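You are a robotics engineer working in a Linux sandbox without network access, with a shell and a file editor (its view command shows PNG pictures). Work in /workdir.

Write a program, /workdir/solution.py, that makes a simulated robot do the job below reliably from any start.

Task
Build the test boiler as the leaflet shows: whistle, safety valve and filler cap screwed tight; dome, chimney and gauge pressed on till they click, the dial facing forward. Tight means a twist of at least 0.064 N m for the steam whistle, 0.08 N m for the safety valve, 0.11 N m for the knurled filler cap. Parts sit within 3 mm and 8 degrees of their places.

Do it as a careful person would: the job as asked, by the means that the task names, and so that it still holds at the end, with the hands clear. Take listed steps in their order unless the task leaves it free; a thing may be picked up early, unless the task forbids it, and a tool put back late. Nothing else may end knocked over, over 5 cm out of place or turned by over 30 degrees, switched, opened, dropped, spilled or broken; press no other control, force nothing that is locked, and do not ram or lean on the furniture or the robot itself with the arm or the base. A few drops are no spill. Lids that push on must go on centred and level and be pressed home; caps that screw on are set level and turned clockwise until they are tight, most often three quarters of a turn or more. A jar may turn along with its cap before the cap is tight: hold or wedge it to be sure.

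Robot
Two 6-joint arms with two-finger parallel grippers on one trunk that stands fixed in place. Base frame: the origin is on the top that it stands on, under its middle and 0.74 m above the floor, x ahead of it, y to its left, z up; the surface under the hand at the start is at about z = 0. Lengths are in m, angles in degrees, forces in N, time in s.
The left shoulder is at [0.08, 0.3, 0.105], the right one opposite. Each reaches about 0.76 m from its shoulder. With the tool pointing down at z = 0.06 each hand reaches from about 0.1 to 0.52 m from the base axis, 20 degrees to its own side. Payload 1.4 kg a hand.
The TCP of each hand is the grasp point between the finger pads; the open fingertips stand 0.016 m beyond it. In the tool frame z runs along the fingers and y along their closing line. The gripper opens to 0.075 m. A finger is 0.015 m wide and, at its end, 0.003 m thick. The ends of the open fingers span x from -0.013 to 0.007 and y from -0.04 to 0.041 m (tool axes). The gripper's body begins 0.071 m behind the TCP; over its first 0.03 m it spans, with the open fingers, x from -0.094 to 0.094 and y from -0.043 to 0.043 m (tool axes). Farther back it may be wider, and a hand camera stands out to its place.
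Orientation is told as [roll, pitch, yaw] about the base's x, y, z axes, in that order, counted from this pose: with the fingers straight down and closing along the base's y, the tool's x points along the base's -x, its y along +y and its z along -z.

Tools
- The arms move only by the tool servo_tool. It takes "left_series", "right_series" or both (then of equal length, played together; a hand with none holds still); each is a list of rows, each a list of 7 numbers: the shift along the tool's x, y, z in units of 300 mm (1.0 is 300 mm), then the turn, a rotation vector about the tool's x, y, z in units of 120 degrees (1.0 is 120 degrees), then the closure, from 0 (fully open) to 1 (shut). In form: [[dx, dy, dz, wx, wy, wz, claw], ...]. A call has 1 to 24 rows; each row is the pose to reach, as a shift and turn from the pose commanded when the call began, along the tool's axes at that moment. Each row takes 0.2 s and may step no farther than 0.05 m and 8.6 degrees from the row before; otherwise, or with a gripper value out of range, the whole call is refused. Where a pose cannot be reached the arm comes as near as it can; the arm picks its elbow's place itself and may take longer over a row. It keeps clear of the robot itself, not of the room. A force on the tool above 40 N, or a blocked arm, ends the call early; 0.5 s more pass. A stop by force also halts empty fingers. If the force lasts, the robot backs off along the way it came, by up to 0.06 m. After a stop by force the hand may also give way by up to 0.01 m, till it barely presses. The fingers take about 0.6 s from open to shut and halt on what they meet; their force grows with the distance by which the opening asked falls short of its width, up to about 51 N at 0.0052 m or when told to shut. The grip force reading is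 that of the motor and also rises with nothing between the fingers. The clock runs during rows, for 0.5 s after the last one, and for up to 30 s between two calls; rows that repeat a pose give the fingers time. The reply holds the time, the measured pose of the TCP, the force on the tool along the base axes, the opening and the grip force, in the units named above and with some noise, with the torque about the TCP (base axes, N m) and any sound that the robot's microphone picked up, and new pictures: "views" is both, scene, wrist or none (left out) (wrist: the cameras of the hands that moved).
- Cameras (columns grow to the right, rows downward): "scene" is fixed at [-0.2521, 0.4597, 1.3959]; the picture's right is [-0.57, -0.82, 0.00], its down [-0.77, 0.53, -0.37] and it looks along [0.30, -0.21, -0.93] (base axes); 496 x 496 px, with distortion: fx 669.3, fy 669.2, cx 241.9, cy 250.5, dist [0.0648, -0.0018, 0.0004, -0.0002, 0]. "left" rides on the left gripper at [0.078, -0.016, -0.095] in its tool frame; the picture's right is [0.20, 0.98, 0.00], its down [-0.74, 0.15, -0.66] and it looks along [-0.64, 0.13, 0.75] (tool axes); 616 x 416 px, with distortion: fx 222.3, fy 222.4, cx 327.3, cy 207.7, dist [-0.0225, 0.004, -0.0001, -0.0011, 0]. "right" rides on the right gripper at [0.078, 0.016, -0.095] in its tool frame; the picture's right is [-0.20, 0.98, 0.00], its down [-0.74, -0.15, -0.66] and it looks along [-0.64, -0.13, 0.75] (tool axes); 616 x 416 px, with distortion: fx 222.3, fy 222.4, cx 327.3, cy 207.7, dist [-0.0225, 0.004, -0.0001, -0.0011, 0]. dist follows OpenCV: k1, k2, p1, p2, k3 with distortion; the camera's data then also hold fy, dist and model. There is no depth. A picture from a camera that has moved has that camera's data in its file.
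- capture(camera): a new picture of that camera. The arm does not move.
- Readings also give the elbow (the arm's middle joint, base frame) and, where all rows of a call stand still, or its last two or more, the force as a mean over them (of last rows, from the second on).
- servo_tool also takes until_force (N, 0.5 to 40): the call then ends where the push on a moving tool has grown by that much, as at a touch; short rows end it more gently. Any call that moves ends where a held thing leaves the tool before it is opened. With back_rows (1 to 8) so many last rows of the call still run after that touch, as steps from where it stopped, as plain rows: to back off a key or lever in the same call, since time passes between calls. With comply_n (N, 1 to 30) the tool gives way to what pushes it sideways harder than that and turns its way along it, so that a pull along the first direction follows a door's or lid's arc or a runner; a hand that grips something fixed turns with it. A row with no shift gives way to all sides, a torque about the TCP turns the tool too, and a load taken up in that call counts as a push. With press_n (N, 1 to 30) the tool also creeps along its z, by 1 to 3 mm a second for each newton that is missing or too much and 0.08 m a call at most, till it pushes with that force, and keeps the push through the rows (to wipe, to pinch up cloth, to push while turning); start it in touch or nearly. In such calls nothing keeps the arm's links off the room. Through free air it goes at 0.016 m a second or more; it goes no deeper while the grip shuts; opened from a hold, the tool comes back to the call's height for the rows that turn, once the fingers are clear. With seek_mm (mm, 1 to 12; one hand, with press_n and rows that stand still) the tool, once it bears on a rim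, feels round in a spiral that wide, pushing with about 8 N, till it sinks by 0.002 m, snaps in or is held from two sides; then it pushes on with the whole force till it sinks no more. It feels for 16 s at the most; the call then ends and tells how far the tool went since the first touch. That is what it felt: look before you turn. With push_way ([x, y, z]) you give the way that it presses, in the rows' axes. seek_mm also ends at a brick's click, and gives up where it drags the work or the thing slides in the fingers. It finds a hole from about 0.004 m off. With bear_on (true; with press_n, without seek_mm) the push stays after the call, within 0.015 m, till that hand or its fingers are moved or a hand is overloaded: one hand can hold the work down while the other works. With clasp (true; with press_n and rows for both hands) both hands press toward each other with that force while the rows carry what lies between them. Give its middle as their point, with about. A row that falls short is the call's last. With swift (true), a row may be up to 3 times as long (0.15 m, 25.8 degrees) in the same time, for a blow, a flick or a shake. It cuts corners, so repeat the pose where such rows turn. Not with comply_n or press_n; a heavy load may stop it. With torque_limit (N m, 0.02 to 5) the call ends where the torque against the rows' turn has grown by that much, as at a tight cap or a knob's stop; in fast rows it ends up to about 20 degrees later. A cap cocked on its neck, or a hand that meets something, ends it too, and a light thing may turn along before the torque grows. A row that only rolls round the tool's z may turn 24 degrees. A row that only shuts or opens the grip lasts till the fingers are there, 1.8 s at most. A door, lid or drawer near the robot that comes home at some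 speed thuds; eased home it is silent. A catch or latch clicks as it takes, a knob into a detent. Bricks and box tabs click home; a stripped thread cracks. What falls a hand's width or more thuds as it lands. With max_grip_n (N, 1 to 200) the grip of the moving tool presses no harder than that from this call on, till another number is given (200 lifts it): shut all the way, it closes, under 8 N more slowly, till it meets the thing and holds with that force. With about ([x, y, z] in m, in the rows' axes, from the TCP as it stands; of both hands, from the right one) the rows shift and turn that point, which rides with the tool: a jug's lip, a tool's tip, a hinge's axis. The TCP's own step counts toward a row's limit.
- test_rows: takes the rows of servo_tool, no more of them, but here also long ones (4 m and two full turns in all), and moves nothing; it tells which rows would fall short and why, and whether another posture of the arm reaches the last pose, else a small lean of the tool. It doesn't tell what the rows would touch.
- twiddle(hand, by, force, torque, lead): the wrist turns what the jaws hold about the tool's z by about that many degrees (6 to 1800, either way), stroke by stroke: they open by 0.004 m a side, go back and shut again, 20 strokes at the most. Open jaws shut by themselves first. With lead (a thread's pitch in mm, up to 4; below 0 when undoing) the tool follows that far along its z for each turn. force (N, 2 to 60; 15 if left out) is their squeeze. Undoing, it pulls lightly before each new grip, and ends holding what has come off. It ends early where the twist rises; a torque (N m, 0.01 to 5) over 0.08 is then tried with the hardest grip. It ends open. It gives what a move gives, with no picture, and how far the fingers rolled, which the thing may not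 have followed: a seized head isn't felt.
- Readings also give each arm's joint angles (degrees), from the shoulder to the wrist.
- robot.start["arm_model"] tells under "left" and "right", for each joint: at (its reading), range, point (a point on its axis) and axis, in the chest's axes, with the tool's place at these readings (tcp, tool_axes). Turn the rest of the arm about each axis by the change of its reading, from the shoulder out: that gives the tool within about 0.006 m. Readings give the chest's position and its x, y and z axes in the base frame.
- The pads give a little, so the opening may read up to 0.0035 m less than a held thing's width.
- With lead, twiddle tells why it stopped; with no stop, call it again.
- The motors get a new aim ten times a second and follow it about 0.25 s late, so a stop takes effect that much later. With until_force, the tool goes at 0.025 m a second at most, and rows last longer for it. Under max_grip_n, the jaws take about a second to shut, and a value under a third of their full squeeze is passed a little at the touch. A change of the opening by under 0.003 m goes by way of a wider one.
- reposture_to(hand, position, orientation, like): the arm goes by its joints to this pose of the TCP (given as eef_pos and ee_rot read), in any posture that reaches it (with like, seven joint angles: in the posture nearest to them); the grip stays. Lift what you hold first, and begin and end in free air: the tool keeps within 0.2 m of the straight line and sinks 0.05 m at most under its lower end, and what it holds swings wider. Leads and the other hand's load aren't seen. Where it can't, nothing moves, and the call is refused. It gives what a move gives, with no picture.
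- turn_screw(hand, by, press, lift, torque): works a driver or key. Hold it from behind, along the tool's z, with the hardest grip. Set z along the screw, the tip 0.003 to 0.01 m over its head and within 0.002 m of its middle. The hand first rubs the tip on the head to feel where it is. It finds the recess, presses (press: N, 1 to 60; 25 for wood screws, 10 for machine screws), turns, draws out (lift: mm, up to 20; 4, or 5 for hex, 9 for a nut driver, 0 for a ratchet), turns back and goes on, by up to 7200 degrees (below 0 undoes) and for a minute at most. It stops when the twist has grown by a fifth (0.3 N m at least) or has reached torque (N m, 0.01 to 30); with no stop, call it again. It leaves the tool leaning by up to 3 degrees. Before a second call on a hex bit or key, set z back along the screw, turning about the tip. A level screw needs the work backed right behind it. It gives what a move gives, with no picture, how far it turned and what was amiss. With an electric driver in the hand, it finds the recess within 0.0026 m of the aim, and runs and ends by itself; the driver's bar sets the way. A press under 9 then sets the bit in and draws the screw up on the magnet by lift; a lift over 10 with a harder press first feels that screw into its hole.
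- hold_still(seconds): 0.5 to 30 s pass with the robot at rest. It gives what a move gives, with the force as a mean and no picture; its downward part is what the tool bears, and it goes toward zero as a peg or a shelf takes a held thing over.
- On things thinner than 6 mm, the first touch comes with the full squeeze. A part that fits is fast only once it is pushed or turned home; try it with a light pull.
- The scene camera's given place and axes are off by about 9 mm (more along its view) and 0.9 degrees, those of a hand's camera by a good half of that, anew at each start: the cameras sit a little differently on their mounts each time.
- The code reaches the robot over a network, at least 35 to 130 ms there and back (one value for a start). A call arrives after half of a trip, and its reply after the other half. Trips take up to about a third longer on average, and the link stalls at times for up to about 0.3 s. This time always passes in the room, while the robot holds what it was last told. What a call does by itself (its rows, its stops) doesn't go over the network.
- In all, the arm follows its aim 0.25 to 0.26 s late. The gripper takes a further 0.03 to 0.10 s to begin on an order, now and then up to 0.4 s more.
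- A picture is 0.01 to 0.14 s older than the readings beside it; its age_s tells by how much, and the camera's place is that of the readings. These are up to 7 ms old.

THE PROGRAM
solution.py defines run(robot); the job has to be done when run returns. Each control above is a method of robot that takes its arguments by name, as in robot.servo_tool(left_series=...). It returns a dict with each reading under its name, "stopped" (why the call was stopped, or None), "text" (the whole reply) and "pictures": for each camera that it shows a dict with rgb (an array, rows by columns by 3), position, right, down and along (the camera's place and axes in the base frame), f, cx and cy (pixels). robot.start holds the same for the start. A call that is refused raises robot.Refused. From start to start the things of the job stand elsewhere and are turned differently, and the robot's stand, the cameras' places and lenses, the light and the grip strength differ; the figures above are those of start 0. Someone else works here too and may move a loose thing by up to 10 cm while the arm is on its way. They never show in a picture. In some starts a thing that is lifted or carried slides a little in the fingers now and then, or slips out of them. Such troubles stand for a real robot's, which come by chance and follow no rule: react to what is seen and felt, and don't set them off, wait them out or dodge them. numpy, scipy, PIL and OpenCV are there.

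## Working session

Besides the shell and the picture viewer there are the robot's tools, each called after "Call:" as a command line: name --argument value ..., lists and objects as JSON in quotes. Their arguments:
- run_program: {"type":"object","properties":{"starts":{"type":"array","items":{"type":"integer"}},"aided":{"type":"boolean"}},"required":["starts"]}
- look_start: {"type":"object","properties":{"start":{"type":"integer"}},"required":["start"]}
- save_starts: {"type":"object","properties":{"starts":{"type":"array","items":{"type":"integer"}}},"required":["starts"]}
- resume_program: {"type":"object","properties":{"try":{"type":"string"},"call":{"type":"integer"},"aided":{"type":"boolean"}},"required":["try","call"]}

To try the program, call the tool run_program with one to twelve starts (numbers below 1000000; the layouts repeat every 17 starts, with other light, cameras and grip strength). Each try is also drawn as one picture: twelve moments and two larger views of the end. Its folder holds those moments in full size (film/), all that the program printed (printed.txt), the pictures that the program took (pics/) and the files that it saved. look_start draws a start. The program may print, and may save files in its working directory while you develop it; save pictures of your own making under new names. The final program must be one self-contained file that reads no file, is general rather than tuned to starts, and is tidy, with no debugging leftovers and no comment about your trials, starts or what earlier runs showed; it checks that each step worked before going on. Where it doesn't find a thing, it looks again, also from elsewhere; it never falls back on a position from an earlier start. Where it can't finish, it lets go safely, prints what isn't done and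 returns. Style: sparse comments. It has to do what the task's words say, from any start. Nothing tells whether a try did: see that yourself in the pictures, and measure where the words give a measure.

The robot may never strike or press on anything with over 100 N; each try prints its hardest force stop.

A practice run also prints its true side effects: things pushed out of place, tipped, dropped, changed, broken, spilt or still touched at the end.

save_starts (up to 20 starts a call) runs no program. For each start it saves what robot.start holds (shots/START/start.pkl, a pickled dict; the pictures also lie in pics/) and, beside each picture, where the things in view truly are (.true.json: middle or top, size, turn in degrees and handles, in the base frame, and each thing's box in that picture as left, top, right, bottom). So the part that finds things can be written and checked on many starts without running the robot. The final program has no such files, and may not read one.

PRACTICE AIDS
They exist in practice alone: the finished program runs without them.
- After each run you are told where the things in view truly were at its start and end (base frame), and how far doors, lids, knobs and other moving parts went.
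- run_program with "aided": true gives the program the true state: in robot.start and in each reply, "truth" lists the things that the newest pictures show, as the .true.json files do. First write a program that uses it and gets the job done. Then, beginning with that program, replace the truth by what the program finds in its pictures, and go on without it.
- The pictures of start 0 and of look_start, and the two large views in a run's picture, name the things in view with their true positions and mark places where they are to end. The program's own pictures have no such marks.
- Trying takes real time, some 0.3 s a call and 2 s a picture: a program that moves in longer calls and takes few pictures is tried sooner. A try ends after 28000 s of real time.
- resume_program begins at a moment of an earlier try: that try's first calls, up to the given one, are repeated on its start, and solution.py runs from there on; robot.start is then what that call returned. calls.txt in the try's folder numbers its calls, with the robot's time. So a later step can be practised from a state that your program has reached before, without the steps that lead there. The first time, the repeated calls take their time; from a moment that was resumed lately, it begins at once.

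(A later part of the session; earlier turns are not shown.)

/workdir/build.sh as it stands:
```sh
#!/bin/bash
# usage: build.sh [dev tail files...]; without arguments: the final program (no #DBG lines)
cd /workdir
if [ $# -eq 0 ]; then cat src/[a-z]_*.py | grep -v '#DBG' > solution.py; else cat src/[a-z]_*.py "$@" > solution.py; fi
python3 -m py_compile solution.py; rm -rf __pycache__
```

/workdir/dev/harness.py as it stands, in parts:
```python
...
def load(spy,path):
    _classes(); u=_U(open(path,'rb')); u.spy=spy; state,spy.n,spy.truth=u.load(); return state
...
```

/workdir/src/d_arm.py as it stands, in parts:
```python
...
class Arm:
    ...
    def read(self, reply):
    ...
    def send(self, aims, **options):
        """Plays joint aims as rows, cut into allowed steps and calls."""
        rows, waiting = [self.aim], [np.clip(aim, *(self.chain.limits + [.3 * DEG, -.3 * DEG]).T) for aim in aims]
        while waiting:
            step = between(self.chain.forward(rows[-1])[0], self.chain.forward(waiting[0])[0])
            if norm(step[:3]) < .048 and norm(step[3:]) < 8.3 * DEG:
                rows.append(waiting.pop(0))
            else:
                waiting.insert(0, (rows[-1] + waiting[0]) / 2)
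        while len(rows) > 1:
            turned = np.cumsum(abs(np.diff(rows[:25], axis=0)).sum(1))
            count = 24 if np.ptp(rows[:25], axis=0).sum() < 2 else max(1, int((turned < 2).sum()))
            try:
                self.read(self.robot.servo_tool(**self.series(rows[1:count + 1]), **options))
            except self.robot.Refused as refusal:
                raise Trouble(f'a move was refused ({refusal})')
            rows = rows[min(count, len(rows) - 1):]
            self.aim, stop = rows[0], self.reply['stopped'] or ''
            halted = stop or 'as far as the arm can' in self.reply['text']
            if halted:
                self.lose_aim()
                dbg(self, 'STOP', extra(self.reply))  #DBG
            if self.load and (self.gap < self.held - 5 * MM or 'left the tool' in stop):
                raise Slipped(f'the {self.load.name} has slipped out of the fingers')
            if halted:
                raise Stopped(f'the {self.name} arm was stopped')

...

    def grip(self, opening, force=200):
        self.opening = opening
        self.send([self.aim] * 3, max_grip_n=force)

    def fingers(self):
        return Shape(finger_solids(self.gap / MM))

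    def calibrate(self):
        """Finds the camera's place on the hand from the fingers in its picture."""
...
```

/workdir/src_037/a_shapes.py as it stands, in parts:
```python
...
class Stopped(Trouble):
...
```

```bash
cd /workdir; export OMP_NUM_THREADS=1; grep -n -B8 -A14 STOP runs/032_start90/dbg.txt | cut -c1-220; python3 - <<'EOF'
import pickle
s,log=pickle.load(open('runs/032_start90/log.pkl','rb'))
for i in range(190,203):
    k,kw,r,tag=log[i]
    if k!='servo_tool': print(i+1,k); continue
    rows=kw.get('right_series')
    print(i+1,len(rows),[round(x,3) for x in rows[-1]],{a:b for a,b in kw.items() if 'series' not in a},r['time_s'],r['right_joint angles'],r['right_ee_rot'],r['right_moment'],r['right_finger_gap'],[l for l in r['text'].splitlines() if not l.startswith(('left_','right_','time','chest'))])
EOF
```

```text
119-n161 t336 r g10.7 F[2 2 1] stroke 560 [ 0.31 -0.08  0.05] 1.37 0 []
120-n167 t352 r g10.8 F[2 1 0] stroke 720 [ 0.12 -0.14  0.1 ] 1.52 0 []
121-n171 t360 r g21.8 F[1 2 1] back [0.88 n130 s0.5] [0.38 n1063 s1.3] [-1.62 -0.21 -0.46  0.05  0.16 -0.18] err[-0.  -0.  -0.7] tilt0
122-n174 t369 r g10.8 F[0 2 1] stroke 880 [ 0.13 -0.03  0.06] 1.29 0 []
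123-n180 t385 r g10.9 F[2 1 2] stroke 1040 [0.09 0.06 0.06] 1.03 0 []
124-n186 t401 r g10.6 F[2 0 1] stroke 1200 [ 0.16 -0.09  0.07] 1.46 0 []
125-n192 t417 r g10.7 F[1 4 3] stroke 1360 [-0.09  0.01  0.05] 1.2 0 []
126-n199 t436 r g10.4 F[3 0 4] stroke 1485 [-0.08 -0.02  0.29] 2.82 1 []
127:n200 t438 r g21.7 F[1 1 1] STOP ["right hand out of reach, approached as far as the arm can: row 1 (row 1: the arm can't take that pose from this posture; short by 0.0 m and 3.0 degrees)"]
128-n205 t453 r g21.7 F[-1 -2 -2] travelled [-0.  -0.2  0.3 -0.2 -0.2 -0.3]
129-n209 t460 r g21.7 F[2 2 1] strokes [(0, 160), (-10, 160), (-20, 160)]
130-n209 t460 r g21.7 F[2 2 1] sweep 85 165 245
131-n211 t463 r g21.7 F[1 2 1] back [0.64 n1183 s2.0] [0.51 n1637 s3.0] [ 0.62 -0.41 -0.66 -0.28 -0.14  0.75] err[ 0.3 -0.  -0.8] tilt0
132-n213 t468 r g10.8 F[2 2 2] stroke 1530 [-0.22 -0.05  0.26] 2.58 1 []
133-n216 t472 r g21.4 F[-2 -2 -1] back [0.64 n1062 s1.8] [0.51 n1625 s2.1] [-0.85  2.34  1.07 -0.13  0.07 -0.94] err[-0.   0.1 -0.7] tilt0
134-n219 t482 r g10.7 F[2 2 1] stroke 1575 [-0.18 -0.02  0.28] 1.97 2 []
135- TRUE whistle [0.185, -0.151, 0.123] yaw 13.0 tilt 0 z [0.103, 0.142] | barrel [0.185, -0.195, 0.074] yaw -90.0 tilt 0 z [0.036, 0.112] |
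136-n223 t487 r g21.5 F[-2  0 -2] barrel [0.52 n1278 s2.4 g0.03] [ 0.13 -0.29 -0.05 -0.02  0.   -0.23]
137-checkpoint whistle_done call 223
138-n223 t487 r g21.5 F[-2  0 -2] PLAN valve [ -1.56   0.    32.86   0.   170.     0.  ] 75 
139-n227 t498 r g31.6 F[1 0 2] travelled [ 0.2 -0.1 -0.6 -0.4  0.7  0.2]
140-n228 t498 r g31.6 F[1 0 2] sight [0.52 n189 s0.2 g0.04] [ 1.03 -1.07 38.    0.63 -1.67  0.48] err[-6.7  5.8  0.7] tilt0
141-n230 t500 r g31.6 F[0 1 1] sight [0.49 n220 s1.0 g0.06] [ 1.59  0.77 14.17  0.04 -0.18  0.33] err[-7.5  5.8  0.6] tilt0
191 13 [0.01, 0.003, 0.016, 0.006, -0.006, 0.747, 1.0] {} 413.7 [50.2, -7.1, 0.0, 107.7, 77.4, 92.4, 7.8] [-2.1, -2.3, 42.4] [0.11, -0.02, 0.09] 0.0107 ["right joints allow a turn about the tool's z of: [110.0, -140.0]"]
192 13 [0.032, 0.004, 0.004, 0.016, 0.009, 0.605, 1.0] {} 416.9 [40.9, -15.3, 0.0, 114.4, 78.9, 92.8, 72.1] [1.1, -3.3, -31.2] [-0.09, 0.01, 0.05] 0.0107 ["right joints allow a turn about the tool's z of: [40.0, -210.0]"]
193 3 [0.0, 0.0, 0.0, 0.0, 0.0, 0.0, 0.707] {'max_grip_n': 200} 418.3 [40.8, -15.3, 0.0, 114.5, 78.9, 92.8, 72.3] [1.0, -3.2, -31.5] [0.02, -0.03, 0.07] 0.0215 ["right joints allow a turn about the tool's z of: [40.0, -210.0]"]
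194 13 [-0.003, 0.066, -0.016, -0.027, -0.008, -0.754, 0.707] {} 421.6 [52.6, -6.6, 0.0, 107.3, 77.9, 92.6, -2.7] [-2.6, -1.3, 55.3] [-0.03, 0.01, -0.06] 0.0215 ["right joints allow a turn about the tool's z of: [130.0, -120.0]"]
195 8 [0.039, -0.008, -0.002, 0.005, 0.017, -0.307, 0.707] {} 423.9 [59.2, -7.8, 0.0, 108.5, 78.1, 92.7, -34.3] [-2.9, 0.5, 93.5] [0.01, 0.0, -0.02] 0.0215 ["right joints allow a turn about the tool's z of: [170.0, -80.0]"]
196 23 [-0.026, -0.008, -0.003, 0.0, -0.012, 0.01, 0.707] {} 429.1 [59.5, -8.2, 0.0, 108.6, 77.8, 92.6, -34.1] [-3.2, -0.1, 93.5] [-0.02, -0.02, 0.01] 0.0215 ["right joints allow a turn about the tool's z of: [170.0, -80.0]"]
197 3 [0.0, 0.0, 0.0, 0.0, 0.0, 0.0, 1.0] {'max_grip_n': 200} 430.6 [59.5, -8.2, 0.0, 108.6, 77.8, 92.5, -34.1] [-3.1, -0.1, 93.5] [-0.02, -0.08, 0.0] 0.0104 ["right joints allow a turn about the tool's z of: [170.0, -80.0]"]
198 13 [0.041, 0.023, 0.014, 0.012, 0.016, 0.744, 1.0] {} 433.9 [44.7, -9.5, 0.0, 109.9, 78.0, 92.6, 37.1] [-1.1, -2.9, 7.6] [0.09, 0.06, 0.11] 0.0104 ["right joints allow a turn about the tool's z of: [80.0, -170.0]"]
199 8 [0.007, 0.0, 0.003, 0.003, 0.001, 0.306, 1.0] {} 436.1 [40.8, -14.8, 0.0, 113.9, 78.8, 93.4, 70.2] [0.9, -4.0, -29.5] [-0.08, -0.02, 0.29] 0.0104 ["right joints allow a turn about the tool's z of: [40.0, -210.0]"]
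200 3 [0.0, 0.0, 0.0, 0.0, 0.0, 0.0, 0.707] {'max_grip_n': 200} 437.6 [40.9, -14.8, 0.0, 113.9, 78.6, 93.6, 70.1] [0.9, -4.1, -29.3] [-0.01, -0.03, 0.0] 0.0217 ["right hand out of reach, approached as far as the arm can: row 1 (row 1: the arm can't take that pose from this posture; short by 0.0 m and 3.0 degrees)", "right joints allow a turn about the tool's z of: [40.0, -210.0]"]
201 3 [0.0, 0.0, 0.0, 0.0, 0.0, 0.0, 0.707] {'max_grip_n': 200} 438.8 [40.9, -14.8, 0.0, 113.9, 78.6, 93.6, 70.1] [0.9, -4.1, -29.3] [-0.02, 0.02, 0.02] 0.0217 ["right joints allow a turn about the tool's z of: [40.0, -210.0]"]
202 20 [-0.032, 0.002, -0.158, -0.047, -0.021, -0.001, 0.707] {} 443.9 [39.7, -20.4, 0.0, 108.0, 83.7, 94.4, 68.9] [6.7, -7.2, -29.9] [-0.02, -0.09, -0.02] 0.0217 ["right joints allow a turn about the tool's z of: [40.0, -210.0]"]
203 23 [0.009, -0.031, 0.014, -0.001, -0.005, 0.004, 0.707] {} 449.2 [39.7, -22.0, 0.0, 109.8, 83.9, 94.4, 69.0] [6.3, -7.1, -30.0] [0.0, 0.03, 0.03] 0.0217 ["right joints allow a turn about the tool's z of: [40.0, -210.0]"]
```

```bash
cd /workdir; export OMP_NUM_THREADS=1; python3 - <<'EOF'
import pickle,glob
for d in sorted(glob.glob('runs/036_*'))[:7]:
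    try: s,log=pickle.load(open(d+'/log.pkl','rb'))
    except Exception as e: print(d,e); continue
    out=[]
    for i in range(1,len(log)-1):
        k,kw,r,tag=log[i]
        if k!='servo_tool' or 'max_grip_n' not in kw or log[i-1][0]!='servo_tool': continue
        h='right' if 'right_series' in kw else 'left'
        p=log[i-1][2]
        if kw[h+'_series'][0][6]<1 and p[h+'_moment'][2]>.17:
            out.append('%d M%.2f>%.2f dq6 %.1f'%(i+1,p[h+'_moment'][2],r[h+'_moment'][2],r[h+'_joint angles'][6]-p[h+'_joint angles'][6]))
    print(d[-3:],' | '.join(out))
EOF
grep -h ' stroke ' runs/036*/dbg.txt | awk '$NF=="[]" && $(NF-1)>0 {print $(NF-2)}' | sort -n | tr '\n' ' '
```

```text
136 
137 292 M0.30>0.00 dq6 -1.9 | 296 M0.27>0.06 dq6 -2.3 | 402 M0.25>0.04 dq6 -1.9 | 407 M0.30>0.00 dq6 -2.0 | 554 M0.23>0.01 dq6 -1.5 | 558 M0.41>0.07 dq6 -2.1
139 246 M0.31>0.04 dq6 -1.6 | 344 M0.18>0.04 dq6 -1.3 | 348 M0.26>0.04 dq6 -2.2 | 455 M0.21>0.03 dq6 -1.3 | 460 M0.22>0.04 dq6 -1.7
140 266 M0.27>0.04 dq6 -1.3 | 270 M0.25>0.06 dq6 -1.6 | 371 M0.48>0.02 dq6 -3.0 | 375 M0.48>0.05 dq6 -2.7 | 478 M0.35>0.01 dq6 -1.8 | 482 M0.40>0.02 dq6 -1.9
141 204 M0.33>0.00 dq6 2.1 | 208 M0.31>0.06 dq6 1.8 | 311 M0.18>0.04 dq6 0.6 | 315 M0.33>0.07 dq6 1.7 | 483 M0.31>0.06 dq6 1.1 | 488 M0.30>0.03 dq6 1.6
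142 253 M0.24>0.02 dq6 -1.6 | 258 M0.21>0.03 dq6 -1.5 | 356 M0.18>0.04 dq6 -0.9 | 360 M0.47>0.05 dq6 -3.0 | 464 M0.20>0.03 dq6 -1.0 | 469 M0.23>0.03 dq6 -1.1
143 228 M0.26>0.04 dq6 1.2 | 233 M0.25>0.05 dq6 1.0 | 344 M0.36>0.00 dq6 2.1 | 349 M0.35>0.05 dq6 1.6 | 476 M0.23>0.03 dq6 1.5 | 480 M0.34>0.07 dq6 2.4
-4.44 -3.6 -3.57 -3.51 -3.19 -3.18 -3.06 -3.05 -2.85 -2.84 -2.81 -2.79 -2.71 -2.62 -2.59 -2.49 -2.43 -2.34 -2.33 -2.23 -2.2 -2.2 -2.19 -2.17 -2.17 -2.01 -1.97 -1.94 -1.88 -1.84 1.77 2.28 2.32 2.37 2.42 2.46 2.46 2.61 2.68 2.69 2.74 2.76 2.77 2.77 2.82 2.83 2.93 2.94 2.99 3.06 3.15 3.29 3.34 3.34 
```

```bash
cd /workdir; export OMP_NUM_THREADS=1; grep -n -A2 'class Trouble\|class Stopped\|class Slipped\|class Stuck\|class Hopeless' src/a_shapes.py src/b_vision.py src/c_world.py; cat dev/ed.py; python3 - <<'EOF'
import re
p='src/d_arm.py'; s=open(p).read()
old='''    def grip(self, opening, force=200):
        self.opening = opening
        self.send([self.aim] * 3, max_grip_n=force)
'''
new='''    def grip(self, opening, force=200):
        """A wrist under strain may fall short of its aim as the fingers move; it then stays where it is."""
        self.opening = opening
        try:
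            self.send([self.aim] * 3, max_grip_n=force)
        except Stopped:
            self.send([self.aim] * 3, max_grip_n=force)
'''
assert old in s; s=s.replace(old,new)
old="raise Stopped(f'the {self.name} arm was stopped')"
new="raise Stopped(f'the {self.name} arm was stopped: {stop or \"a pose is out of reach\"}')"
assert old in s; s=s.replace(old,new)
open(p,'w').write(s)
EOF
awk '{printf "%s:%.1f%s ", $1, $2-p, ($4=="servo_tool"?"":substr($4,1,1)); p=$2}' runs/037_start165/calls.txt | fold -w 230 | head -30
```

```text
src/a_shapes.py:25:class Hopeless(Exception):
src/a_shapes.py-26-    """The job cannot be finished."""
src/a_shapes.py-27-
--
src/a_shapes.py:29:class Trouble(Exception):
src/a_shapes.py-30-    """A step has gone wrong and may be tried again."""
src/a_shapes.py-31-
--
src/a_shapes.py:33:class Stopped(Trouble):
src/a_shapes.py-34-    pass
src/a_shapes.py-35-
--
src/a_shapes.py:37:class Slipped(Trouble):
src/a_shapes.py-38-    pass
src/a_shapes.py-39-
--
src/a_shapes.py:41:class Stuck(Trouble):
src/a_shapes.py-42-    """No arm can take the part as it seems to lie."""
src/a_shapes.py-43-
def sub(f,a,b):
    f='/workdir/'+f; s=open(f).read(); assert s.count(a)==1,(f,a,s.count(a)); open(f,'w').write(s.replace(a,b))
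def cut(f,a,b,new):
    f='/workdir/'+f; s=open(f).read(); assert s.count(a)==1,(f,a,s.count(a)); i=s.index(a); j=s.index(b,i+1) if b else len(s); open(f,'w').write(s[:i]+new+s[j:])
1:0.6t 2:2.8 3:0.0c 4:0.1t 5:2.8 6:0.0c 7:0.1t 8:2.2 9:0.0c 10:0.1t 11:2.0 12:1.5 13:0.0c 14:0.2t 15:2.3 16:2.4 17:0.1t 18:2.1 19:2.4 20:0.0c 21:0.1t 22:2.8 23:0.0c 24:0.1t 25:2.2 26:0.0c 27:0.1t 28:2.0 29:1.6 30:0.0c 31:31.3 32:0
.3t 33:3.5 34:1.8 35:0.0c 36:8.4 37:0.0c 38:2.0 39:0.0c 40:2.6 41:0.1c 42:2.8 43:0.0c 44:0.5t 45:2.4 46:2.3 47:0.3c 48:2.1 49:0.0c 50:2.0 51:0.1c 52:1.9 53:5.2 54:0.0c 55:3.0 56:1.1 57:2.3 58:0.1c 59:2.4 60:4.2 61:1.4 62:4.8 63:1.
2 64:0.0c 65:2.2 66:2.3 67:0.0c 68:2.4 69:0.5t 70:2.0 71:2.5 72:0.1c 73:10.0 74:0.0c 75:3.4 76:0.0c 77:2.8 78:5.2 79:0.0c 80:3.5 81:0.0c 82:4.5 83:0.0c 84:1.9t 85:1.8 86:2.3 87:0.1c 88:4.4 89:0.0c 90:4.2 91:4.0 92:2.0 93:5.1 94:1.
3 95:0.1c 96:3.5 97:1.3 98:4.4 99:0.1c 100:4.1 101:0.2t 102:3.9 103:3.2 104:1.8 105:0.0c 106:2.8 107:0.0c 108:1.7 109:0.0c 110:1.6 111:0.1c 112:2.7 113:0.1c 114:0.5t 115:3.1 116:3.6 117:0.0c 118:2.5 119:0.1c 120:2.5 121:0.0c 122:2
.1 123:5.2 124:0.0c 125:3.2 126:1.2 127:1.4 128:5.1 129:0.1c 130:3.2 131:2.0 132:4.1 133:1.7 134:3.3 135:3.2 136:0.0c 137:2.6 138:3.3 139:3.2 140:1.3 141:3.3 142:3.2 143:0.0c 144:6.3 145:1.4 146:3.2 147:3.2 148:1.3 149:3.3 150:3.1
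 151:1.4 152:3.1 153:3.3 154:1.4 155:3.4 156:3.1 157:5.2 158:1.4 159:3.3 160:3.2 161:1.3 162:3.3 163:3.1 164:0.1c 165:2.2 166:3.1 167:3.3 168:1.2 169:3.2 170:3.2 171:1.4 172:3.2 173:3.2 174:1.6 175:3.2 176:3.1 177:1.4 178:3.2 179:
3.2 180:1.3 181:3.3 182:3.2 183:1.3 184:3.1 185:3.4 186:1.4 187:3.2 188:2.2 189:5.2 190:1.3 191:3.3 192:2.1 193:1.4 194:2.8 195:1.1 196:1.4 197:2.8 198:1.3 199:5.9 200:0.0c 201:3.5 202:0.5t 203:2.9 204:3.0 205:0.0c 206:3.1 207:0.0
c 208:1.8 209:0.0c 210:5.6 211:0.1c 212:1.5 213:0.0c 214:2.7 215:0.0c 216:0.8t 217:2.3 218:2.8 219:0.0c 220:4.1 221:0.1c 222:2.7 223:0.0c 224:5.9 225:0.1c 226:3.1 227:1.1 228:1.4 229:5.2 230:0.0c 231:6.5 232:0.0c 233:6.4 234:0.0c 
235:3.3 236:2.1 237:3.0 238:2.8 239:2.2 240:0.0c 241:2.3 242:3.1 243:2.1 244:1.4 245:3.2 246:2.0 247:0.0c 248:2.3 249:3.3 250:1.9 251:1.4 252:3.3 253:2.1 254:0.1c 255:2.2 256:3.3 257:2.0 258:1.3 259:3.5 260:1.9 261:1.4 262:3.2 263
:2.0 264:1.3 265:3.0 266:2.2 267:1.3 268:3.5 269:2.0 270:1.3 271:3.2 272:2.0 273:0.0c 274:6.1 275:1.3 276:3.3 277:1.9 278:1.4 279:3.2 280:2.2 281:5.2 282:1.3 283:3.3 284:2.0 285:1.3 286:3.4 287:2.1 288:1.4 289:3.2 290:2.0 291:1.3 
292:3.3 293:2.2 294:5.1 295:1.4 296:3.3 297:1.9 298:1.4 299:3.2 300:2.2 301:1.3 302:3.3 303:1.9 304:1.4 305:3.3 306:2.2 307:1.3 308:3.2 309:2.0 310:1.4 311:3.2 312:2.2 313:1.3 314:3.1 315:2.1 316:1.4 317:2.8 318:5.1 319:1.4 320:2.
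6 321:1.3 322:6.6 323:3.6 324:0.0c 325:5.4 326:0.4t 327:2.4 328:3.1 329:0.1c 330:1.8 331:0.0c 332:1.8 333:0.0c 334:5.6 335:5.2 336:0.0c 337:2.0 338:0.0c 339:2.8 340:0.1c 341:1.1t 342:3.0 343:2.8 344:0.0c 345:7.2 346:0.0c 347:3.1 3
48:0.1c 349:2.5 350:5.2 351:0.0c 352:3.1 353:1.2 354:1.4 355:5.2 356:0.0c 357:6.6 358:0.1c 359:6.3 360:0.0c 361:3.5 362:2.5 363:4.2 364:1.4 365:3.0 366:0.0c 367:3.5 368:3.2 369:1.4 370:3.2 371:0.0c 372:2.7 373:1.5 374:3.0 375:1.4 
376:3.2 377:1.6 378:3.2 379:1.3 380:3.2 381:1.8 382:3.2 383:1.4 384:3.2 385:0.0c 386:7.0 387:1.6 388:3.0 389:1.3 390:3.3 391:1.5 392:3.2 393:1.4 394:3.2 395:1.6 396:3.2 397:1.3 398:3.2 399:1.6 400:3.2 401:1.5 402:3.2 403:1.6 404:3
.2 405:1.3 406:3.2 407:1.6 408:3.2 409:1.4 410:3.1 411:1.6 412:3.2 413:1.4 414:3.2 415:1.3 416:3.2 417:1.3 418:3.2 419:1.4 420:3.2 421:1.3 422:3.2 423:1.6 424:3.2 425:1.3 426:3.2 427:1.6 428:3.2 429:1.3 430:3.2 431:1.6 432:3.2 433
:1.3 434:3.2 435:1.6 436:3.2 437:1.4 438:3.2 439:5.2 440:1.9 441:3.0 442:1.4 443:3.2 444:5.2 445:1.5 446:3.4 447:1.4 448:3.2 449:1.5 450:3.2 451:1.4 452:3.2 453:1.6 454:3.2 455:1.1 456:3.2 457:5.2 458:1.6 459:3.0 460:1.3 461:3.2 4
62:1.6 463:3.1 464:1.2 465:2.8 466:1.6 467:2.7 468:1.4 469:2.8 470:5.2 471:1.5 472:2.6 473:1.4 474:6.3 475:3.2 476:0.0c 477:3.3 478:0.2t 479:3.0 480:2.7 481:0.1c 482:4.3 483:0.0c 484:1.8 485:0.0c 486:1.8 487:0.1c 488:2.9 489:0.0c 
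490:0.5t 491:2.2 492:2.7 493:0.1c 494:4.3 495:0.0c 496:2.4 497:0.1c 498:2.5 499:5.2 500:0.0c 501:6.1 502:0.0c 503:6.5 504:0.1c 505:3.4 506:2.0 507:1.9 508:1.0 509:1.7 510:5.0 511:0.0c 512:1.1c 513:2.9 514:0.2t 515:2.7 516:2.1 517:
0.0c 518:3.9 519:0.0c 520:1.9 521:0.1c 522:5.5 523:0.0c 524:1.6 525:0.0c 526:2.6 527:0.0c 528:0.7t 529:3.1 530:3.6 531:0.0c 532:3.7 533:0.0c 534:2.2 535:0.1c 536:2.1 537:5.2 538:0.0c 539:6.2 540:0.0c 541:6.3 542:0.0c 543:2.9 544:2
.0 545:1.9 546:1.0 547:1.4 548:8.0 549:5.3 550:2.4 551:0.0c 552:0.7c 553:4.4 554:0.2t 555:3.0 556:3.0 557:2.3 558:0.1c 559:2.8 560:0.0c 561:1.8 562:0.0c 563:1.3 564:5.2 565:0.0c 566:1.6 567:0.0c 568:6.0 569:0.7 570:0.1c 571:1.0t 5
72:2.0 573:1.9 574:0.1c 575:9.2 576:1.3 577:0.1c 578:2.0 579:0.1c 580:5.6 581:0.1c 582:5.6 583:0.0c 584:2.5 585:1.1 586:6.8 587:2.9 588:5.2 589:1.4 590:0.4t 591:2.0 592:1.9 593:0.0c 594:5.0 595:0.1c 596:1.7 597:1.7 598:1.4 599:6.2
 600:1.6 601:3.1 602:0.4t 603:1.4 604:0.0c 605:4.8 606:0.0c 607:1.8 608:0.0c 609:1.4 610:5.1 611:5.2 612:0.1c 613:1.6 614:0.0c 615:6.0 616:0.8 617:0.0c 618:1.6t 619:1.9 620:1.8 621:0.0c 622:10.7 623:0.1c 624:2.1 625:0.0c 626:5.7 6
27:0.0c 628:5.5 629:0.1c 630:5.6 631:0.1c 632:2.5 633:1.8 634:2.0 635:1.9 636:1.0 637:2.2 638:6.8 639:1.6 640:0.0c 641:2.7 642:1.5 643:0.1t 644:1.9 645:1.8 
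```

```bash
cd /workdir; cat src/f_parts.py src/g_righting.py src/e_space.py
```

```text
# ---------------------------------------------------------------- the parts and how to hold them

FINGER_TIP = 16 * MM
ALL_ROUND = range(0, 360, 15)
TURNS = 4


def above(T, height):
    return shift(z=height) @ T


def level(T):
    return shift(*T[:3, 3]) @ turn(z=heading(T))


class Side:
    """A way to close the jaws on a part: their yaw, its width there, and whether they set it upright and turn it."""

    def __init__(self, yaw, width, rights=True, turns=True):
        self.yaw, self.width, self.rights = yaw * DEG, width * MM, rights
        self.play = spread((ANY, .3, ANY), (.4 if rights else ANY, ANY, .4 if turns else ANY))


class Foot:
    """The half size of a part that lies between lips, how far inside them to aim, and the pitch that clears the far one."""

    def __init__(self, half, leeway, pitch):
        self.half, self.leeway, self.pitch = np.array(half) * MM, np.array(leeway) * MM, pitch


class Part:
    """Where a part belongs, how deep it engages, and the ways to hold it; `girth` is the hold and bite after a fall."""

    def __init__(self, name, base, seat, depth, hold, girth, sides, spins, leans=(0, 10, -10, 20, -20, 30), banks=(0,),
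                 bite=7, force=200, weight=0., torque=None, pitch=0., clicks=False, foot=None):
        self.name, self.base, self.seat, self.depth = name, base, shift(*np.array(seat) * MM), depth * MM
        self.spins, self.force, self.weight, self.torque, self.clicks = spins, force, weight, torque, clicks
        self.round, self.release = len(spins) > 2, (10 if torque else 7) * MM
        self.tilts = sorted(((lean, bank) for lean in leans for bank in banks), key=norm)
        self.hold, self.bite, self.girth, self.sides, self.foot = hold, bite * MM, girth, sides, foot
        self.lead, self.thread = pitch * MM / (2 * np.pi), TURNS * pitch * MM
        self.free = 8 * MM - self.thread if torque else 5 * MM

    def contact(self, side, bank):
        return shift(z=self.hold * MM) @ turn(z=side.yaw) @ turn(x=bank * DEG) @ DOWN

    def grasp(self, contact, lean=0):
        return contact @ turn(y=lean * DEG) @ shift(z=self.bite - FINGER_TIP)


def both(yaw, width, **more):
    return [Side(yaw, width, **more), Side(yaw + 180, width, **more)]


def fitting(name, hold, girth, width, **more):
    sides = [Side(yaw, width, turns=False) for yaw in ALL_ROUND]
    return Part(name, 'barrel', (STUDS[name][0], 0, BUSH_Z), STUDS[name][2], hold, girth, sides, ALL_ROUND, **more)


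PARTS = [
    Part('burner', 'firebox', (WORKS_X, 0, PLATE_Z), 4.6, 16, (9, 3), both(90, 54) + both(0, 30), (0, 180), force=25,
         foot=Foot((27, 15), (3, 3), 5)),
    Part('barrel', 'firebox', (WORKS_X, 0, CRADLE_Z), 6.8, AXIS_Z, (AXIS_Z, 8), both(0, 56, rights=False), (0,),
         (0, 10, -10, 20, -20), (0, 10, -10, 18, -18), bite=11, weight=6., foot=Foot((86, 22), (7, 4), 3)),
    fitting('whistle', 24, (28, 2), 12, torque=.064, pitch=1.),
    fitting('valve', 24, (27, 2.5), 14, torque=.08, pitch=1.25),
    fitting('cap', 16, (13, 3), 21.3, torque=.11, pitch=1.5, force=40),
    fitting('dome', 14.5, (13, 4), 29.6, clicks=True),
    fitting('chimney', 22, (45, 5), 21.6, clicks=True),
    Part('gauge', 'firebox', (*POST_AT, COLLAR_Z), 8, 29.1, (29.1, 2.5), both(0, 12) + both(90, 31, rights=False), (0,),
         banks=(0, 12, -12, 18, 24, -24, 30, -30), bite=5, clicks=True)]


Plan = namedtuple('Plan', 'arm side contact grasp spin value')


def ease(space, goals, enough):
    """From 0 to 1, how freely the hand stands at all of the goals; 0 if it cannot."""
    arm, worst = space.arm, 1.
    for goal in goals:
        q = arm.posture(goal, LEAST_SPARE)
        if q is None:
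            return 0.
        worst = min(worst, (arm.own_room(q) - SELF_MARGIN) / .02, (space.room_at(goal) - 1.5 * MM) / enough,
                    (arm.spare(q) - LEAST_SPARE) / (5 * DEG), (arm.chain.limits[5, 1] - abs(q[5])) / (25 * DEG))
        if worst < -.4:
            return 0.
    return worst if worst > .1 else .1 * np.exp(10 * (worst - .1))


def opening_for(width):
    return min(width + 18 * MM, FULL_GAP)


def bearing(arm, T):
    return np.arctan2(*(T[:3, 3] - arm.chain.points[0])[1::-1])


def askew(arm, T):
    return abs(wrap(heading(T) - bearing(arm, T)))


def choose(arms, part, start, seat, best_value=0.):
    """The easiest way to take the part from the start (None: any) to the seat with one grasp, if one beats the value."""
    best = None

    @lru_cache(None)
    def space(arm, gap):
        return Space(arm, gap, without=[arm.world.things[part.name]])

    for lean, bank in part.tilts:
        worth = 1 / (1 + np.hypot(lean, bank) / 25)
        for arm in arms:
            setting = {}
            for side in part.sides:
                if bank and side.rights:
                    continue
                contact, width = part.contact(side, bank), side.width
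                grasp = part.grasp(contact, lean)
                if worth <= best_value:
                    return best
                taking = 1.
                if start is not None:
                    at = level(start) @ grasp
                    taking = ease(space(arm, opening_for(width)), [at, above(at, 15 * MM)], 8 * MM) * (1 - .03 * askew(arm, at))
                if taking * worth <= best_value:
                    continue
                for spin in part.spins:
                    goal = seat @ turn(z=spin * DEG) @ grasp
                    key = round(heading(goal) / DEG) % 360 if part.round else (spin, side)
                    if key not in setting:
                        goals = [above(goal, part.depth + 6 * MM), goal]
                        if part.torque:
                            goals += [seat @ turn(z=(spin + t) * DEG) @ part.grasp(contact, min(lean, 0)) for t in (-25, 25)]
                        setting[key] = ease(space(arm, width + part.release), goals, 2 * MM if part.name == 'burner' else 6 * MM)
                    value = min(taking, setting[key]) * worth * (1 - .1 * askew(arm, goal))
                    if value > best_value:
                        best, best_value = Plan(arm, side, contact, grasp, spin * DEG, value), value
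    return best



# ---------------------------------------------------------------- setting a fallen part upright

# The gripper's body must pass over the trays' rims.
RIMS = 15 * MM


def rolling_holds(arms, part):
    """The grasps by which a part can be rolled about its x."""
    (height, bite), holds = part.girth, []
    for arm, side, angle in product(arms, part.sides, np.arange(-180, 180, 5) * DEG):
        across, along = abs(np.sin(side.yaw)) > .999, abs(np.cos(side.yaw)) > .999
        if across or along and abs(wrap(angle, np.pi)) < (1 if side.rights else 31) * DEG:
            contact = shift(z=height * MM) @ turn(z=side.yaw) @ turn(x=0. if across else angle) @ DOWN
            holds.append(Plan(arm, side, contact, contact @ turn(y=angle * across) @ shift(z=bite * MM - FINGER_TIP), 0., 0.))
    return holds


def righting(arms, part, starts, places):
    """The first of the fewest regrasps that set the part upright: which start, the plan, and where to set the part down.

    The hand leans one way to take the part and the other way to set it down; a small tilt that is left rights itself.
    """
    holds = rolling_holds(arms, part)
    spots = [shift(*place) @ turn(z=yaw * DEG) for place in places for yaw in range(0, 360, 20)]

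    @lru_cache(None)
    def space(arm, gap):
        return Space(arm, gap, without=[arm.world.things[part.name]])

    def headroom(goal):
        return (apply(goal, PALM)[:, 2].min() - RIMS) / .012 if goal[2, 2] < -.5 else 0.

    def worth(hold, T):
        goal = T @ hold.grasp
        if headroom(goal) <= 0:
            return 0.
        return min(headroom(goal), ease(space(hold.arm, opening_for(hold.side.width)), [goal, above(goal, 15 * MM)], 6 * MM))

    def taking(T, steps):
        best = .003, None, None
        for k, hold in enumerate(holds):
            value = worth(hold, T) if headroom(T @ hold.grasp) > 0 and fits(k, steps) else 0.
            if value > best[0] and min(value, setting(k, steps)[0]) > best[0]:
                best = min(value, setting(k, steps)[0]), hold, setting(k, steps)[1]
        return best

    @lru_cache(None)
    def fits(k, steps):
        """The rolls at which this hold can set the part down, each with the roll to which it then settles."""
        rolls = [(rest + tilt, rest) for tilt in (0, 6, -6, 12, -12) for rest in ((0,), (90, -90), (90, -90, 180))[steps]]
        return [pair for pair in rolls if headroom(spots[0] @ rolled(part.name, pair[0])[1] @ holds[k].grasp) > 0]

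    @lru_cache(None)
    def onward(spot, rest, steps):
        return taking(spots[spot] @ rolled(part.name, rest)[1], steps)[0]

    @lru_cache(None)
    def setting(k, steps):
        best = 0., None
        for (roll, rest), spot in product(fits(k, steps), range(len(spots))):
            T, share = spots[spot] @ rolled(part.name, roll)[1], 1 - abs(roll - rest) / 24
            if best[0] < .35 * share:
                value = worth(holds[k], T) * share
                value = min(value, onward(spot, rest, steps - 1)) if steps and value > best[0] else value
                best = (value, T) if value > best[0] else best
        return best

    ways = []
    for steps, (k, start) in product(range(3), enumerate(starts)):
        value, hold, goal = taking(start, steps)
        ways += [(value / 4 ** steps, k, hold, goal)] if hold else []
        if ways and value > .05:
            break
    if not ways:
        raise Stuck(f'the {part.name} has fallen where no arm can set it up')
    return max(ways, key=lambda way: way[0])[1:]


# ---------------------------------------------------------------- free space

PALM = np.vstack([skin([box('', (-94, 40), (-43, 43), (-71, -130)), box('', (40, 96), (-43, 43), (-78, -130))], 16),
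                  skin([cone('', 60, (-160, -290), (-44, 0), sides=8)], 50)])
WAY_MARGIN = 16 * MM
SIDESTEPS = [twist(sign * step) for step in np.diag(spread((5, 2, 5), 3))[:5] for sign in (1, -1)]


class Space:
    """The room that a hand has, at one opening and with what it carries, among the things as they now stand.

    Without the thing that it grasps, the slot between the fingers counts as solid too, for they shut there.
    """

    def __init__(self, arm, gap, load=None, without=()):
        self.arm = arm
        self.cloud = np.vstack([skin(finger_solids(gap / MM), 7), PALM])
        if without:
            self.cloud = np.vstack([self.cloud, skin(finger_solids(0)[1:2], 7)])
        if load:
            self.cloud = np.vstack([self.cloud, apply(load.local, load.hull.points[::4])])
        self.blocks = [(t.hull, inv(t.pose)) for t in arm.world.things.values() if t is not load and t not in without]
        self.rims = (20 if load else 5) * MM

    def room_at(self, T):
        cloud = apply(T, self.cloud)
        low = cloud[:, 2].min()
        room = min(max(low - self.rims, min(low, 5 * MM)), .04)
        for hull, back in self.blocks:
            points = apply(back, cloud)
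            near = ((points > hull.bounds[0] - room) & (points < hull.bounds[1] + room)).all(1)
            if near.any():
                room = min(room, hull.distance(points[near]).min())
        return room

    def leg(self, a, b):
        step = between(self.arm.chain.forward(a)[0], self.arm.chain.forward(b)[0])
        count = int(max(norm(step[:3]) / .025, norm(step[3:]) / (6 * DEG), abs(b - a).max() / (6 * DEG))) + 1
        return [a + (b - a) * k / count for k in range(1, count + 1)]

    def passable(self, path, ends):
        """Near its ends a way may be as tight as they are; farther off it must keep the full margin."""
        for q in path:
            T = self.arm.bent(q, np.zeros(6))[0]
            far = [norm(T[:3, 3] - at) for at, _, _ in ends]
            if self.arm.own_room(q) < min(SELF_MARGIN, *(own + .05 * d - MM for d, (_, _, own) in zip(far, ends))):
                return False
            if self.room_at(T) < min(WAY_MARGIN, *(room + .15 * d - MM for d, (_, room, _) in zip(far, ends))):
                return False
        return True

    def end(self, q):
        T = self.arm.bent(q, np.zeros(6))[0]
        return T[:3, 3], self.room_at(T), self.arm.own_room(q)

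    def exit(self, start, q, wanted=20 * MM):
        """Tool poses that lead from a tight place out to free room, straight up if that will do, and the joints there."""
        least, own = min(self.room_at(start), 4 * MM) - MM, min(self.arm.own_room(q), SELF_MARGIN) - MM
        spare = min(SPARE, self.arm.spare(q) - .3 * DEG)
        queue, seen, best, best_room = [(0., 0, [start], q)], set(), ([start], q), -np.inf
        while queue and len(seen) < 600 and best_room < wanted:
            _, _, path, q = heapq.heappop(queue)
            T = path[-1]
            key = tuple((between(start, T) / spread((3, 1.5, 3), 2)).round())
            if key in seen:
                continue
            seen.add(key)
            room = self.room_at(T)
            q = self.arm.solve(T, q, np.zeros(6), spare) if room > least else None
            if q is None or self.arm.own_room(q) < own:
                continue
            if room > best_room + .5 * MM:
                best, best_room = (path, q), room
            for k, U in enumerate([above(T, 5 * MM)] + [T @ step for step in SIDESTEPS]):
                aside = norm((U - start)[:2, 3]) + .06 * norm(between(start, U)[3:])
                heapq.heappush(queue, (.3 * aside - U[2, 3] - 2 * room, 20 * len(seen) + k, path + [U], q))
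        return best

    def route(self, goal, straight=True):
        """A clear joint path from where the arm is, straight or by way of raised postures."""
        arm, start = self.arm, self.arm.q
        ends, known = [self.end(start), self.end(goal)], {}

        def clear(a, b):
            key = a.tobytes() + b.tobytes()
            if key not in known:
                known[key] = self.passable([a + (b - a) * t for t in fractions(2 * len(self.leg(a, b)))], ends)
            return known[key]

        def raised(t):
            middle = start + (goal - start) * t
            return [np.r_[middle[0], q[1:5], middle[5]] for q in arm.cruising]

        ways = [[]] * straight + [[v] for t in (0, .25, .5, .75, 1) for v in raised(t)]
        ways += [[v, w] for v in raised(0) for w in raised(1)]
        ways.sort(key=lambda way: norm(np.diff([start, *way, goal], axis=0) * [1, 1, 1, .6, .6, .3]).sum())
        for way in ways:
            legs = list(zip([start, *way], [*way, goal]))
            if all(clear(a, b) for a, b in legs):
                path = [q for a, b in legs for q in self.leg(a, b) + [b]][:-1]
                if arm.allows(path):
                    return path
        raise Trouble(f'the {arm.name} arm finds no way to its goal')


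def fractions(count):
    """Even steps from 0 to 1, in an order that meets an obstacle early."""
    return sorted(np.arange(1, count + 1) / count, key=lambda t: (t * count * .618034) % 1)
```

```bash
cd /workdir; sed -n 1,268p src/a_shapes.py
```

```text
"""Builds the test boiler: burner, barrel, three screwed and three pressed fittings.

Known shapes are fitted to the edges in the hand cameras' pictures. One Kalman filter holds the places of all
things together with the errors of the arms, and the joints' friction is fed forward for fine moves.
"""
import copy
import heapq
import re
from collections import namedtuple
from contextlib import contextmanager, suppress
from functools import lru_cache
from itertools import combinations_with_replacement, product

import cv2
import numpy as np
from scipy.spatial.transform import Rotation

MM = 1e-3
DEG = np.pi / 180
ANY = np.inf
EYE = np.eye(4)
DOWN = np.diag([-1., 1., -1., 1.])


class Hopeless(Exception):
    """The job cannot be finished."""


class Trouble(Exception):
    """A step has gone wrong and may be tried again."""


class Stopped(Trouble):
    pass


class Slipped(Trouble):
    pass


class Stuck(Trouble):
    """No arm can take the part as it seems to lie."""


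# ---------------------------------------------------------------- poses

def pose(R, p=(0, 0, 0)):
    T = np.eye(4)
    T[:3, :3], T[:3, 3] = R, p
    return T


def twist(v):
    return pose(cv2.Rodrigues(np.array(v[3:], float))[0], v[:3])


def untwist(T):
    return np.r_[T[:3, 3], Rotation.from_matrix(T[:3, :3]).as_rotvec()]


def shift(x=0., y=0., z=0.):
    return pose(np.eye(3), (x, y, z))


def turn(x=0., y=0., z=0.):
    return twist([0, 0, 0, x, y, z])


def inv(T):
    return pose(T[:3, :3].T, -T[:3, :3].T @ T[:3, 3])


def apply(T, X):
    return np.asarray(X) @ T[:3, :3].T + T[:3, 3]


def between(A, B):
    return untwist(inv(A) @ B)


def adjoint(T):
    R = T[:3, :3]
    return np.block([[R, np.cross(T[:3, 3], R.T).T], [np.zeros((3, 3)), R]])


def heading(T):
    return np.arctan2(-T[0, 1], T[1, 1])


def wrap(angle, period=2 * np.pi):
    return (angle + period / 2) % period - period / 2


def norm(v):
    return np.linalg.norm(v, axis=-1)


def unit(v):
    return v / np.maximum(norm(v), 1e-12)[..., None]


def spread(shifts, turns):
    """Six standard deviations from millimetres and degrees."""
    return np.r_[np.broadcast_to(shifts, 3) * MM, np.broadcast_to(turns, 3) * DEG]


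# ---------------------------------------------------------------- shapes, in millimetres

def box(stuff, xs, ys, zs):
    ring = np.array([[xs[i], ys[j]] for i, j in ((0, 0), (1, 0), (1, 1), (0, 1))], float)
    return (stuff, *(np.c_[ring, [z] * 4] for z in zs))


def cone(stuff, radii, ends, at=(0, 0), axis=2, sides=24):
    a = np.arange(sides) * 2 * np.pi / sides
    ring = np.c_[np.cos(a), np.sin(a)] * (1 + 3.3 / sides ** 2 if sides > 6 else 1)
    rings = (np.c_[ring * r + at, [h] * sides] for r, h in zip(np.broadcast_to(radii, 2), ends))
    return (stuff, *(np.roll(r, axis + 1, 1) for r in rings))


def nut(flats, height):
    return cone('brass', flats / np.sqrt(3), (0, height), sides=6)


class Shape:
    """A union of convex prisms, with points sampled along their edges."""

    def __init__(self, solids, counts=None):
        parts, self.counts = [], []
        for k, (_, a, b) in enumerate(solids):
            n, a, b = len(a), a * MM, b * MM
            a1, b1, i = np.roll(a, -1, 0), np.roll(b, -1, 0), np.arange(n)
            normals = unit(np.vstack([np.cross(b1 - a, b - a1), np.cross(a, a1).sum(0), np.cross(b, b1).sum(0)]))
            on = np.vstack([(a + a1 + b + b1) / 4, a.mean(0), b.mean(0)])
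            normals *= np.sign(((on - on[-2:].mean(0)) * normals).sum(1))[:, None]
            start, run = np.vstack([a, b, a]), np.vstack([a1 - a, b1 - b, b - a])
            count = counts[k] if counts else np.maximum(1, np.round(norm(run) / MM)).astype(int)
            self.counts.append(count)
            e = np.repeat(np.arange(3 * n), count)
            step = run[e] / count[e, None]
            place = np.arange(len(e)) - (np.cumsum(count) - count)[e] + .5
            faces = np.c_[np.r_[i, i, i], np.r_[[n] * n, [n + 1] * n, (i - 1) % n]]
            parts.append((normals, (normals * on).sum(1), start[e] + step * place[:, None], step, normals[faces[e]]))
        self.normals, self.offsets, self.points, self.steps, self.flanks = map(np.concatenate, zip(*parts))
        self.pieces, sizes = [p[2] for p in parts], [len(p[0]) for p in parts]
        self.first = np.cumsum(sizes) - sizes
        self.stuff = np.repeat([STUFFS.index(s[0]) for s in solids], sizes)
        self.sharp = (self.flanks[:, 0] * self.flanks[:, 1]).sum(1) < .85
        self.bounds = np.array([self.points.min(0) - MM, self.points.max(0) + MM])

    def cast(self, eye, rays):
        """Depth and face at which each ray enters the shape; depth 9 for a miss."""
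        depth, face = np.full(len(rays), 9.), np.zeros(len(rays), int)
        slabs = (self.bounds - eye)[:, None] / (rays + 1e-12)
        near = slabs.min(0).max(1) < slabs.max(0).min(1)
        if near.any():
            slope = (rays[near] @ self.normals.T + 1e-12).astype(np.float32)
            t = (self.offsets - self.normals @ eye).astype(np.float32) / slope
            entries = np.where(slope < 0, t, np.float32(-9))
            enter = np.maximum.reduceat(entries, self.first, 1)
            leave = np.minimum.reduceat(np.where(slope > 0, t, np.float32(9)), self.first, 1)
            enter[(enter > leave) | (enter < 0)] = 9
            depth[near] = least = enter.min(1)
            face[near] = (entries == least[:, None]).argmax(1)
        return depth, face

    def distance(self, points):
        """Lower bound of the distance of each point from the shape."""
        return np.maximum.reduceat(points @ self.normals.T - self.offsets, self.first, 1).min(1)


# Brightness, redness and yellowness of each material.
LOOKS = dict(black=(.75, 0, 0), wood=(1.15, .45, .1), table=(1.65, .17, .22), tray=(1.75, .02, .05),
             copper=(1.3, .55, .3), brass=(1.45, .2, .55), steel=(1.5, .02, .03), red=(1.2, 1., .05),
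             white=(1.9, .02, .04), gloss=(1.65, .12, .36), finger=(.9, .03, .03))
STUFFS = list(LOOKS)
COLOURS = np.array(list(LOOKS.values()))

WORKS_X, POST_AT, PLATE_Z, CRADLE_Z = -10., (119., -30.15), 12., 36.
AXIS_Z, BUSH_Z, COLLAR_Z = 36., 67., 52.
# Place along the barrel, radius and length of the stud, and radius of its bush.
STUDS = dict(chimney=(-86, 8., 9, 13.9), whistle=(-44, 2.8, 8, 8.85), dome=(0, 10.5, 9, 14.55), valve=(44, 3.75, 8, 8.85),
             cap=(86, 4.75, 8, 8.85))


def coarse(stuff, a, b):
    """The same solid with eight sides at most, grown to hold it."""
    if len(a) < 16:
        return stuff, a, b
    return (stuff, *(ring.mean(0) + 1.07 * (ring[::len(ring) // 8] - ring.mean(0)) for ring in (a, b)))


def skin(solids, pitch):
    """Points spread over the sides of the solids, in metres."""
    points = []
    for _, a, b in solids:
        for t in np.linspace(0, 1, int(norm(b - a).max() / pitch) + 2):
            ring = a + t * (b - a)
            for p, q in zip(ring, np.roll(ring, -1, 0)):
                points += list(np.linspace(p, q, int(norm(q - p) / pitch) + 1, endpoint=False))
    return np.array(points) * MM


def firebox_solids():
    solids = [box('wood', (-135, 135), (-51.7, 51.7), (0, PLATE_Z))]
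    for s in (-1, 1):
        for xs, ys, zs in (((52.6, 89.4), (-26, 26), (PLATE_Z, CRADLE_Z)), ((86.5, 89.4), (-26, 26), (CRADLE_Z, 42.5)),
                           ((52.6, 89.4), (23, 26), (CRADLE_Z, 42.5)), ((52.6, 89.4), (-26, -23), (CRADLE_Z, 42.5)),
                           ((-52.6, 52.6), (16, 26), (PLATE_Z, 16.3)), ((27.7, 30.8), (-16, 16), (PLATE_Z, 16.3))):
            solids.append(box('black', WORKS_X + s * np.array(xs), s * np.array(ys), zs))
    return solids + [cone('brass', 8.8, (PLATE_Z, 15.6), POST_AT), cone('copper', 3, (15.6, 48), POST_AT, sides=16),
                     cone('brass', 7.8, (48, 51.8), POST_AT), cone('brass', 3.45, (51.8, 58.3), POST_AT),
                     cone('brass', (3.45, 2.4), (58.3, 60), POST_AT)]


def barrel_solids():
    shell = [('copper', 27.85, (-62.1, 102)), ('copper', (27.85, 25), (102, 105)), ('black', 27.6, (-104, -66.1))]
    shell += [('brass', 28.2, (x - 2, x + 2)) for x in (-64.1, -22, 22, 66)]
    solids = [cone(*ring, at=(0, AXIS_Z), axis=0, sides=40) for ring in shell]
    solids.append(box('black', (-85.2, 85.2), (-21.3, 21.3), (0, 17)))
    for name, (x, radius, length, bush) in STUDS.items():
        stud, bevel = ('copper', 1.5) if radius > 6 else ('brass', .7)
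        top = BUSH_Z + length
        solids += [cone('black' if name == 'chimney' else 'brass', bush, (57, BUSH_Z), (x, 0)),
                   cone(stud, radius, (BUSH_Z, top - 2.6), (x, 0)), cone(stud, (radius, radius - bevel), (top - 2.6, top), (x, 0))]
    return solids


def finger_solids(gap):
    sections = ((16, 5.4, -5.7, 0, 3), (-10.9, 6.2, -28.5, .6, 7), (-53.9, 6.3, -67.3, 3.5, 24.5))
    solids = []
    for s in (-1, 1):
        rings = [box('', (back, front), (s * (gap / 2 + inner), s * (gap / 2 + outer)), (z,))[1]
                 for z, front, back, inner, outer in sections]
        solids += [('finger', a, b) for a, b in zip(rings, rings[1:])]
    return solids


SOLIDS = dict(
    leaflet=[('white', *(np.array([[x, -96, 0], [x, 96, 0], [x, 38, 265]], float) for x in (-210, 210)))],
    firebox=firebox_solids(),
    barrel=barrel_solids(),
    burner=[box('brass', (-27, 27), (-15, 15), (0, 15.3)), box('white', (-25.5, 25.5), (-13.3, 13.3), (15.3, 16)),
            box('gloss', (-26.8, 26.8), (-14.8, 14.8), (-.02, 0)),
            *(cone('black', .7, (16, 16.02), (5 * i, 5 * j - 7.5), sides=8) for i in range(-4, 5) for j in range(4))],
    whistle=[nut(13.8, 10), cone('brass', 2.9, (10, 14.4), sides=12), cone('steel', 6, (14.4, 35.3)),
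             cone('steel', (6, 2.95), (35.3, 38.6))],
    valve=[nut(15.7, 9.5), cone('brass', 6.9, (9.5, 15.4)), cone('black', 4.5, (15.4, 27), sides=12),
           cone('red', 6.9, (27, 31.3))],
    cap=[nut(18.4, 9.3), cone('brass', 10.65, (9.3, 18.5))],
    dome=[cone('brass', 14.75, (0, 15.7)), cone('brass', (14.75, 14.3), (15.7, 18.9)), cone('brass', (14.3, 6.95), (18.9, 27.8))],
    chimney=[cone('black', 13.95, (0, .5)), cone('black', (13.95, 10.75), (.5, 2.7)), cone('black', 10.75, (2.7, 63.4)),
             cone('copper', (11, 14), (63.4, 71.8)), cone('black', 8, (71.8, 71.82))],
    gauge=[nut(15.7, 10.3), cone('brass', 2.7, (10.3, 15), sides=12), cone('brass', 15.6, (-5.8, 5.7), (29.1, 0), axis=1),
           cone('white', 15, (-6, -5.8), (29.1, 0), axis=1)])
SHAPES = {name: Shape(solids) for name, solids in SOLIDS.items()}
HULLS = {name: Shape([coarse(*s) for s in solids if norm(s[2] - s[1]).max() > .5]) for name, solids in SOLIDS.items()}


@lru_cache(None)
def rolled(name, roll):
    """The shape of a thing that lies rolled by this angle about its x, and the thing's pose in that shape's frame."""
    points = apply(turn(x=roll * DEG), SHAPES[name].points)
    T = shift(*(points.min(0) + points.max(0))[:2] / -2, -points[:, 2].min()) @ turn(x=roll * DEG)
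    solids = [solid for solid in SOLIDS[name] if np.ptp(solid[1], axis=0).max() > 2]
    return Shape([(stuff, *(apply(T, ring * MM) / MM for ring in rings)) for stuff, *rings in solids]), T
```

```bash
cd /workdir; export OMP_NUM_THREADS=1; ./build.sh dev/harness.py; timeout 500 python3 dev/dry.py 64:stop@valve 2>&1 | tail -5; ./build.sh; python3 dev/lint.py; diff solution.py final_037.py; cp solution.py final_039.py; rm -rf src_039; cp -r src src_039
free -m
```

```text
the boiler is built
64:stop@valve t904 pics 110 cpu 35 ['corner [ 1 -1] 10', 'corner [-1 -1] 7', 'sweep 52 152 182', 'sweep -48 32 112', 'sweep -48 32 112', 'sweep 237 317 397'] | []
unused []
attrs never read []
undefined []
lines 2289 longest 136 open/pickle []
1116c1116
<                 raise Stopped(f'the {self.name} arm was stopped: {stop or "a pose is out of reach"}')
---
>                 raise Stopped(f'the {self.name} arm was stopped')
1204d1203
<         """A wrist under strain may fall short of its aim as the fingers move; it then stays where it is."""
1206,1209c1205
<         try:
<             self.send([self.aim] * 3, max_grip_n=force)
<         except Stopped:
<             self.send([self.aim] * 3, max_grip_n=force)
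---
>         self.send([self.aim] * 3, max_grip_n=force)
               total        used        free      shared  buff/cache   available
Mem:            3984         359        3444          13         427        3625
Swap:              0           0           0
```

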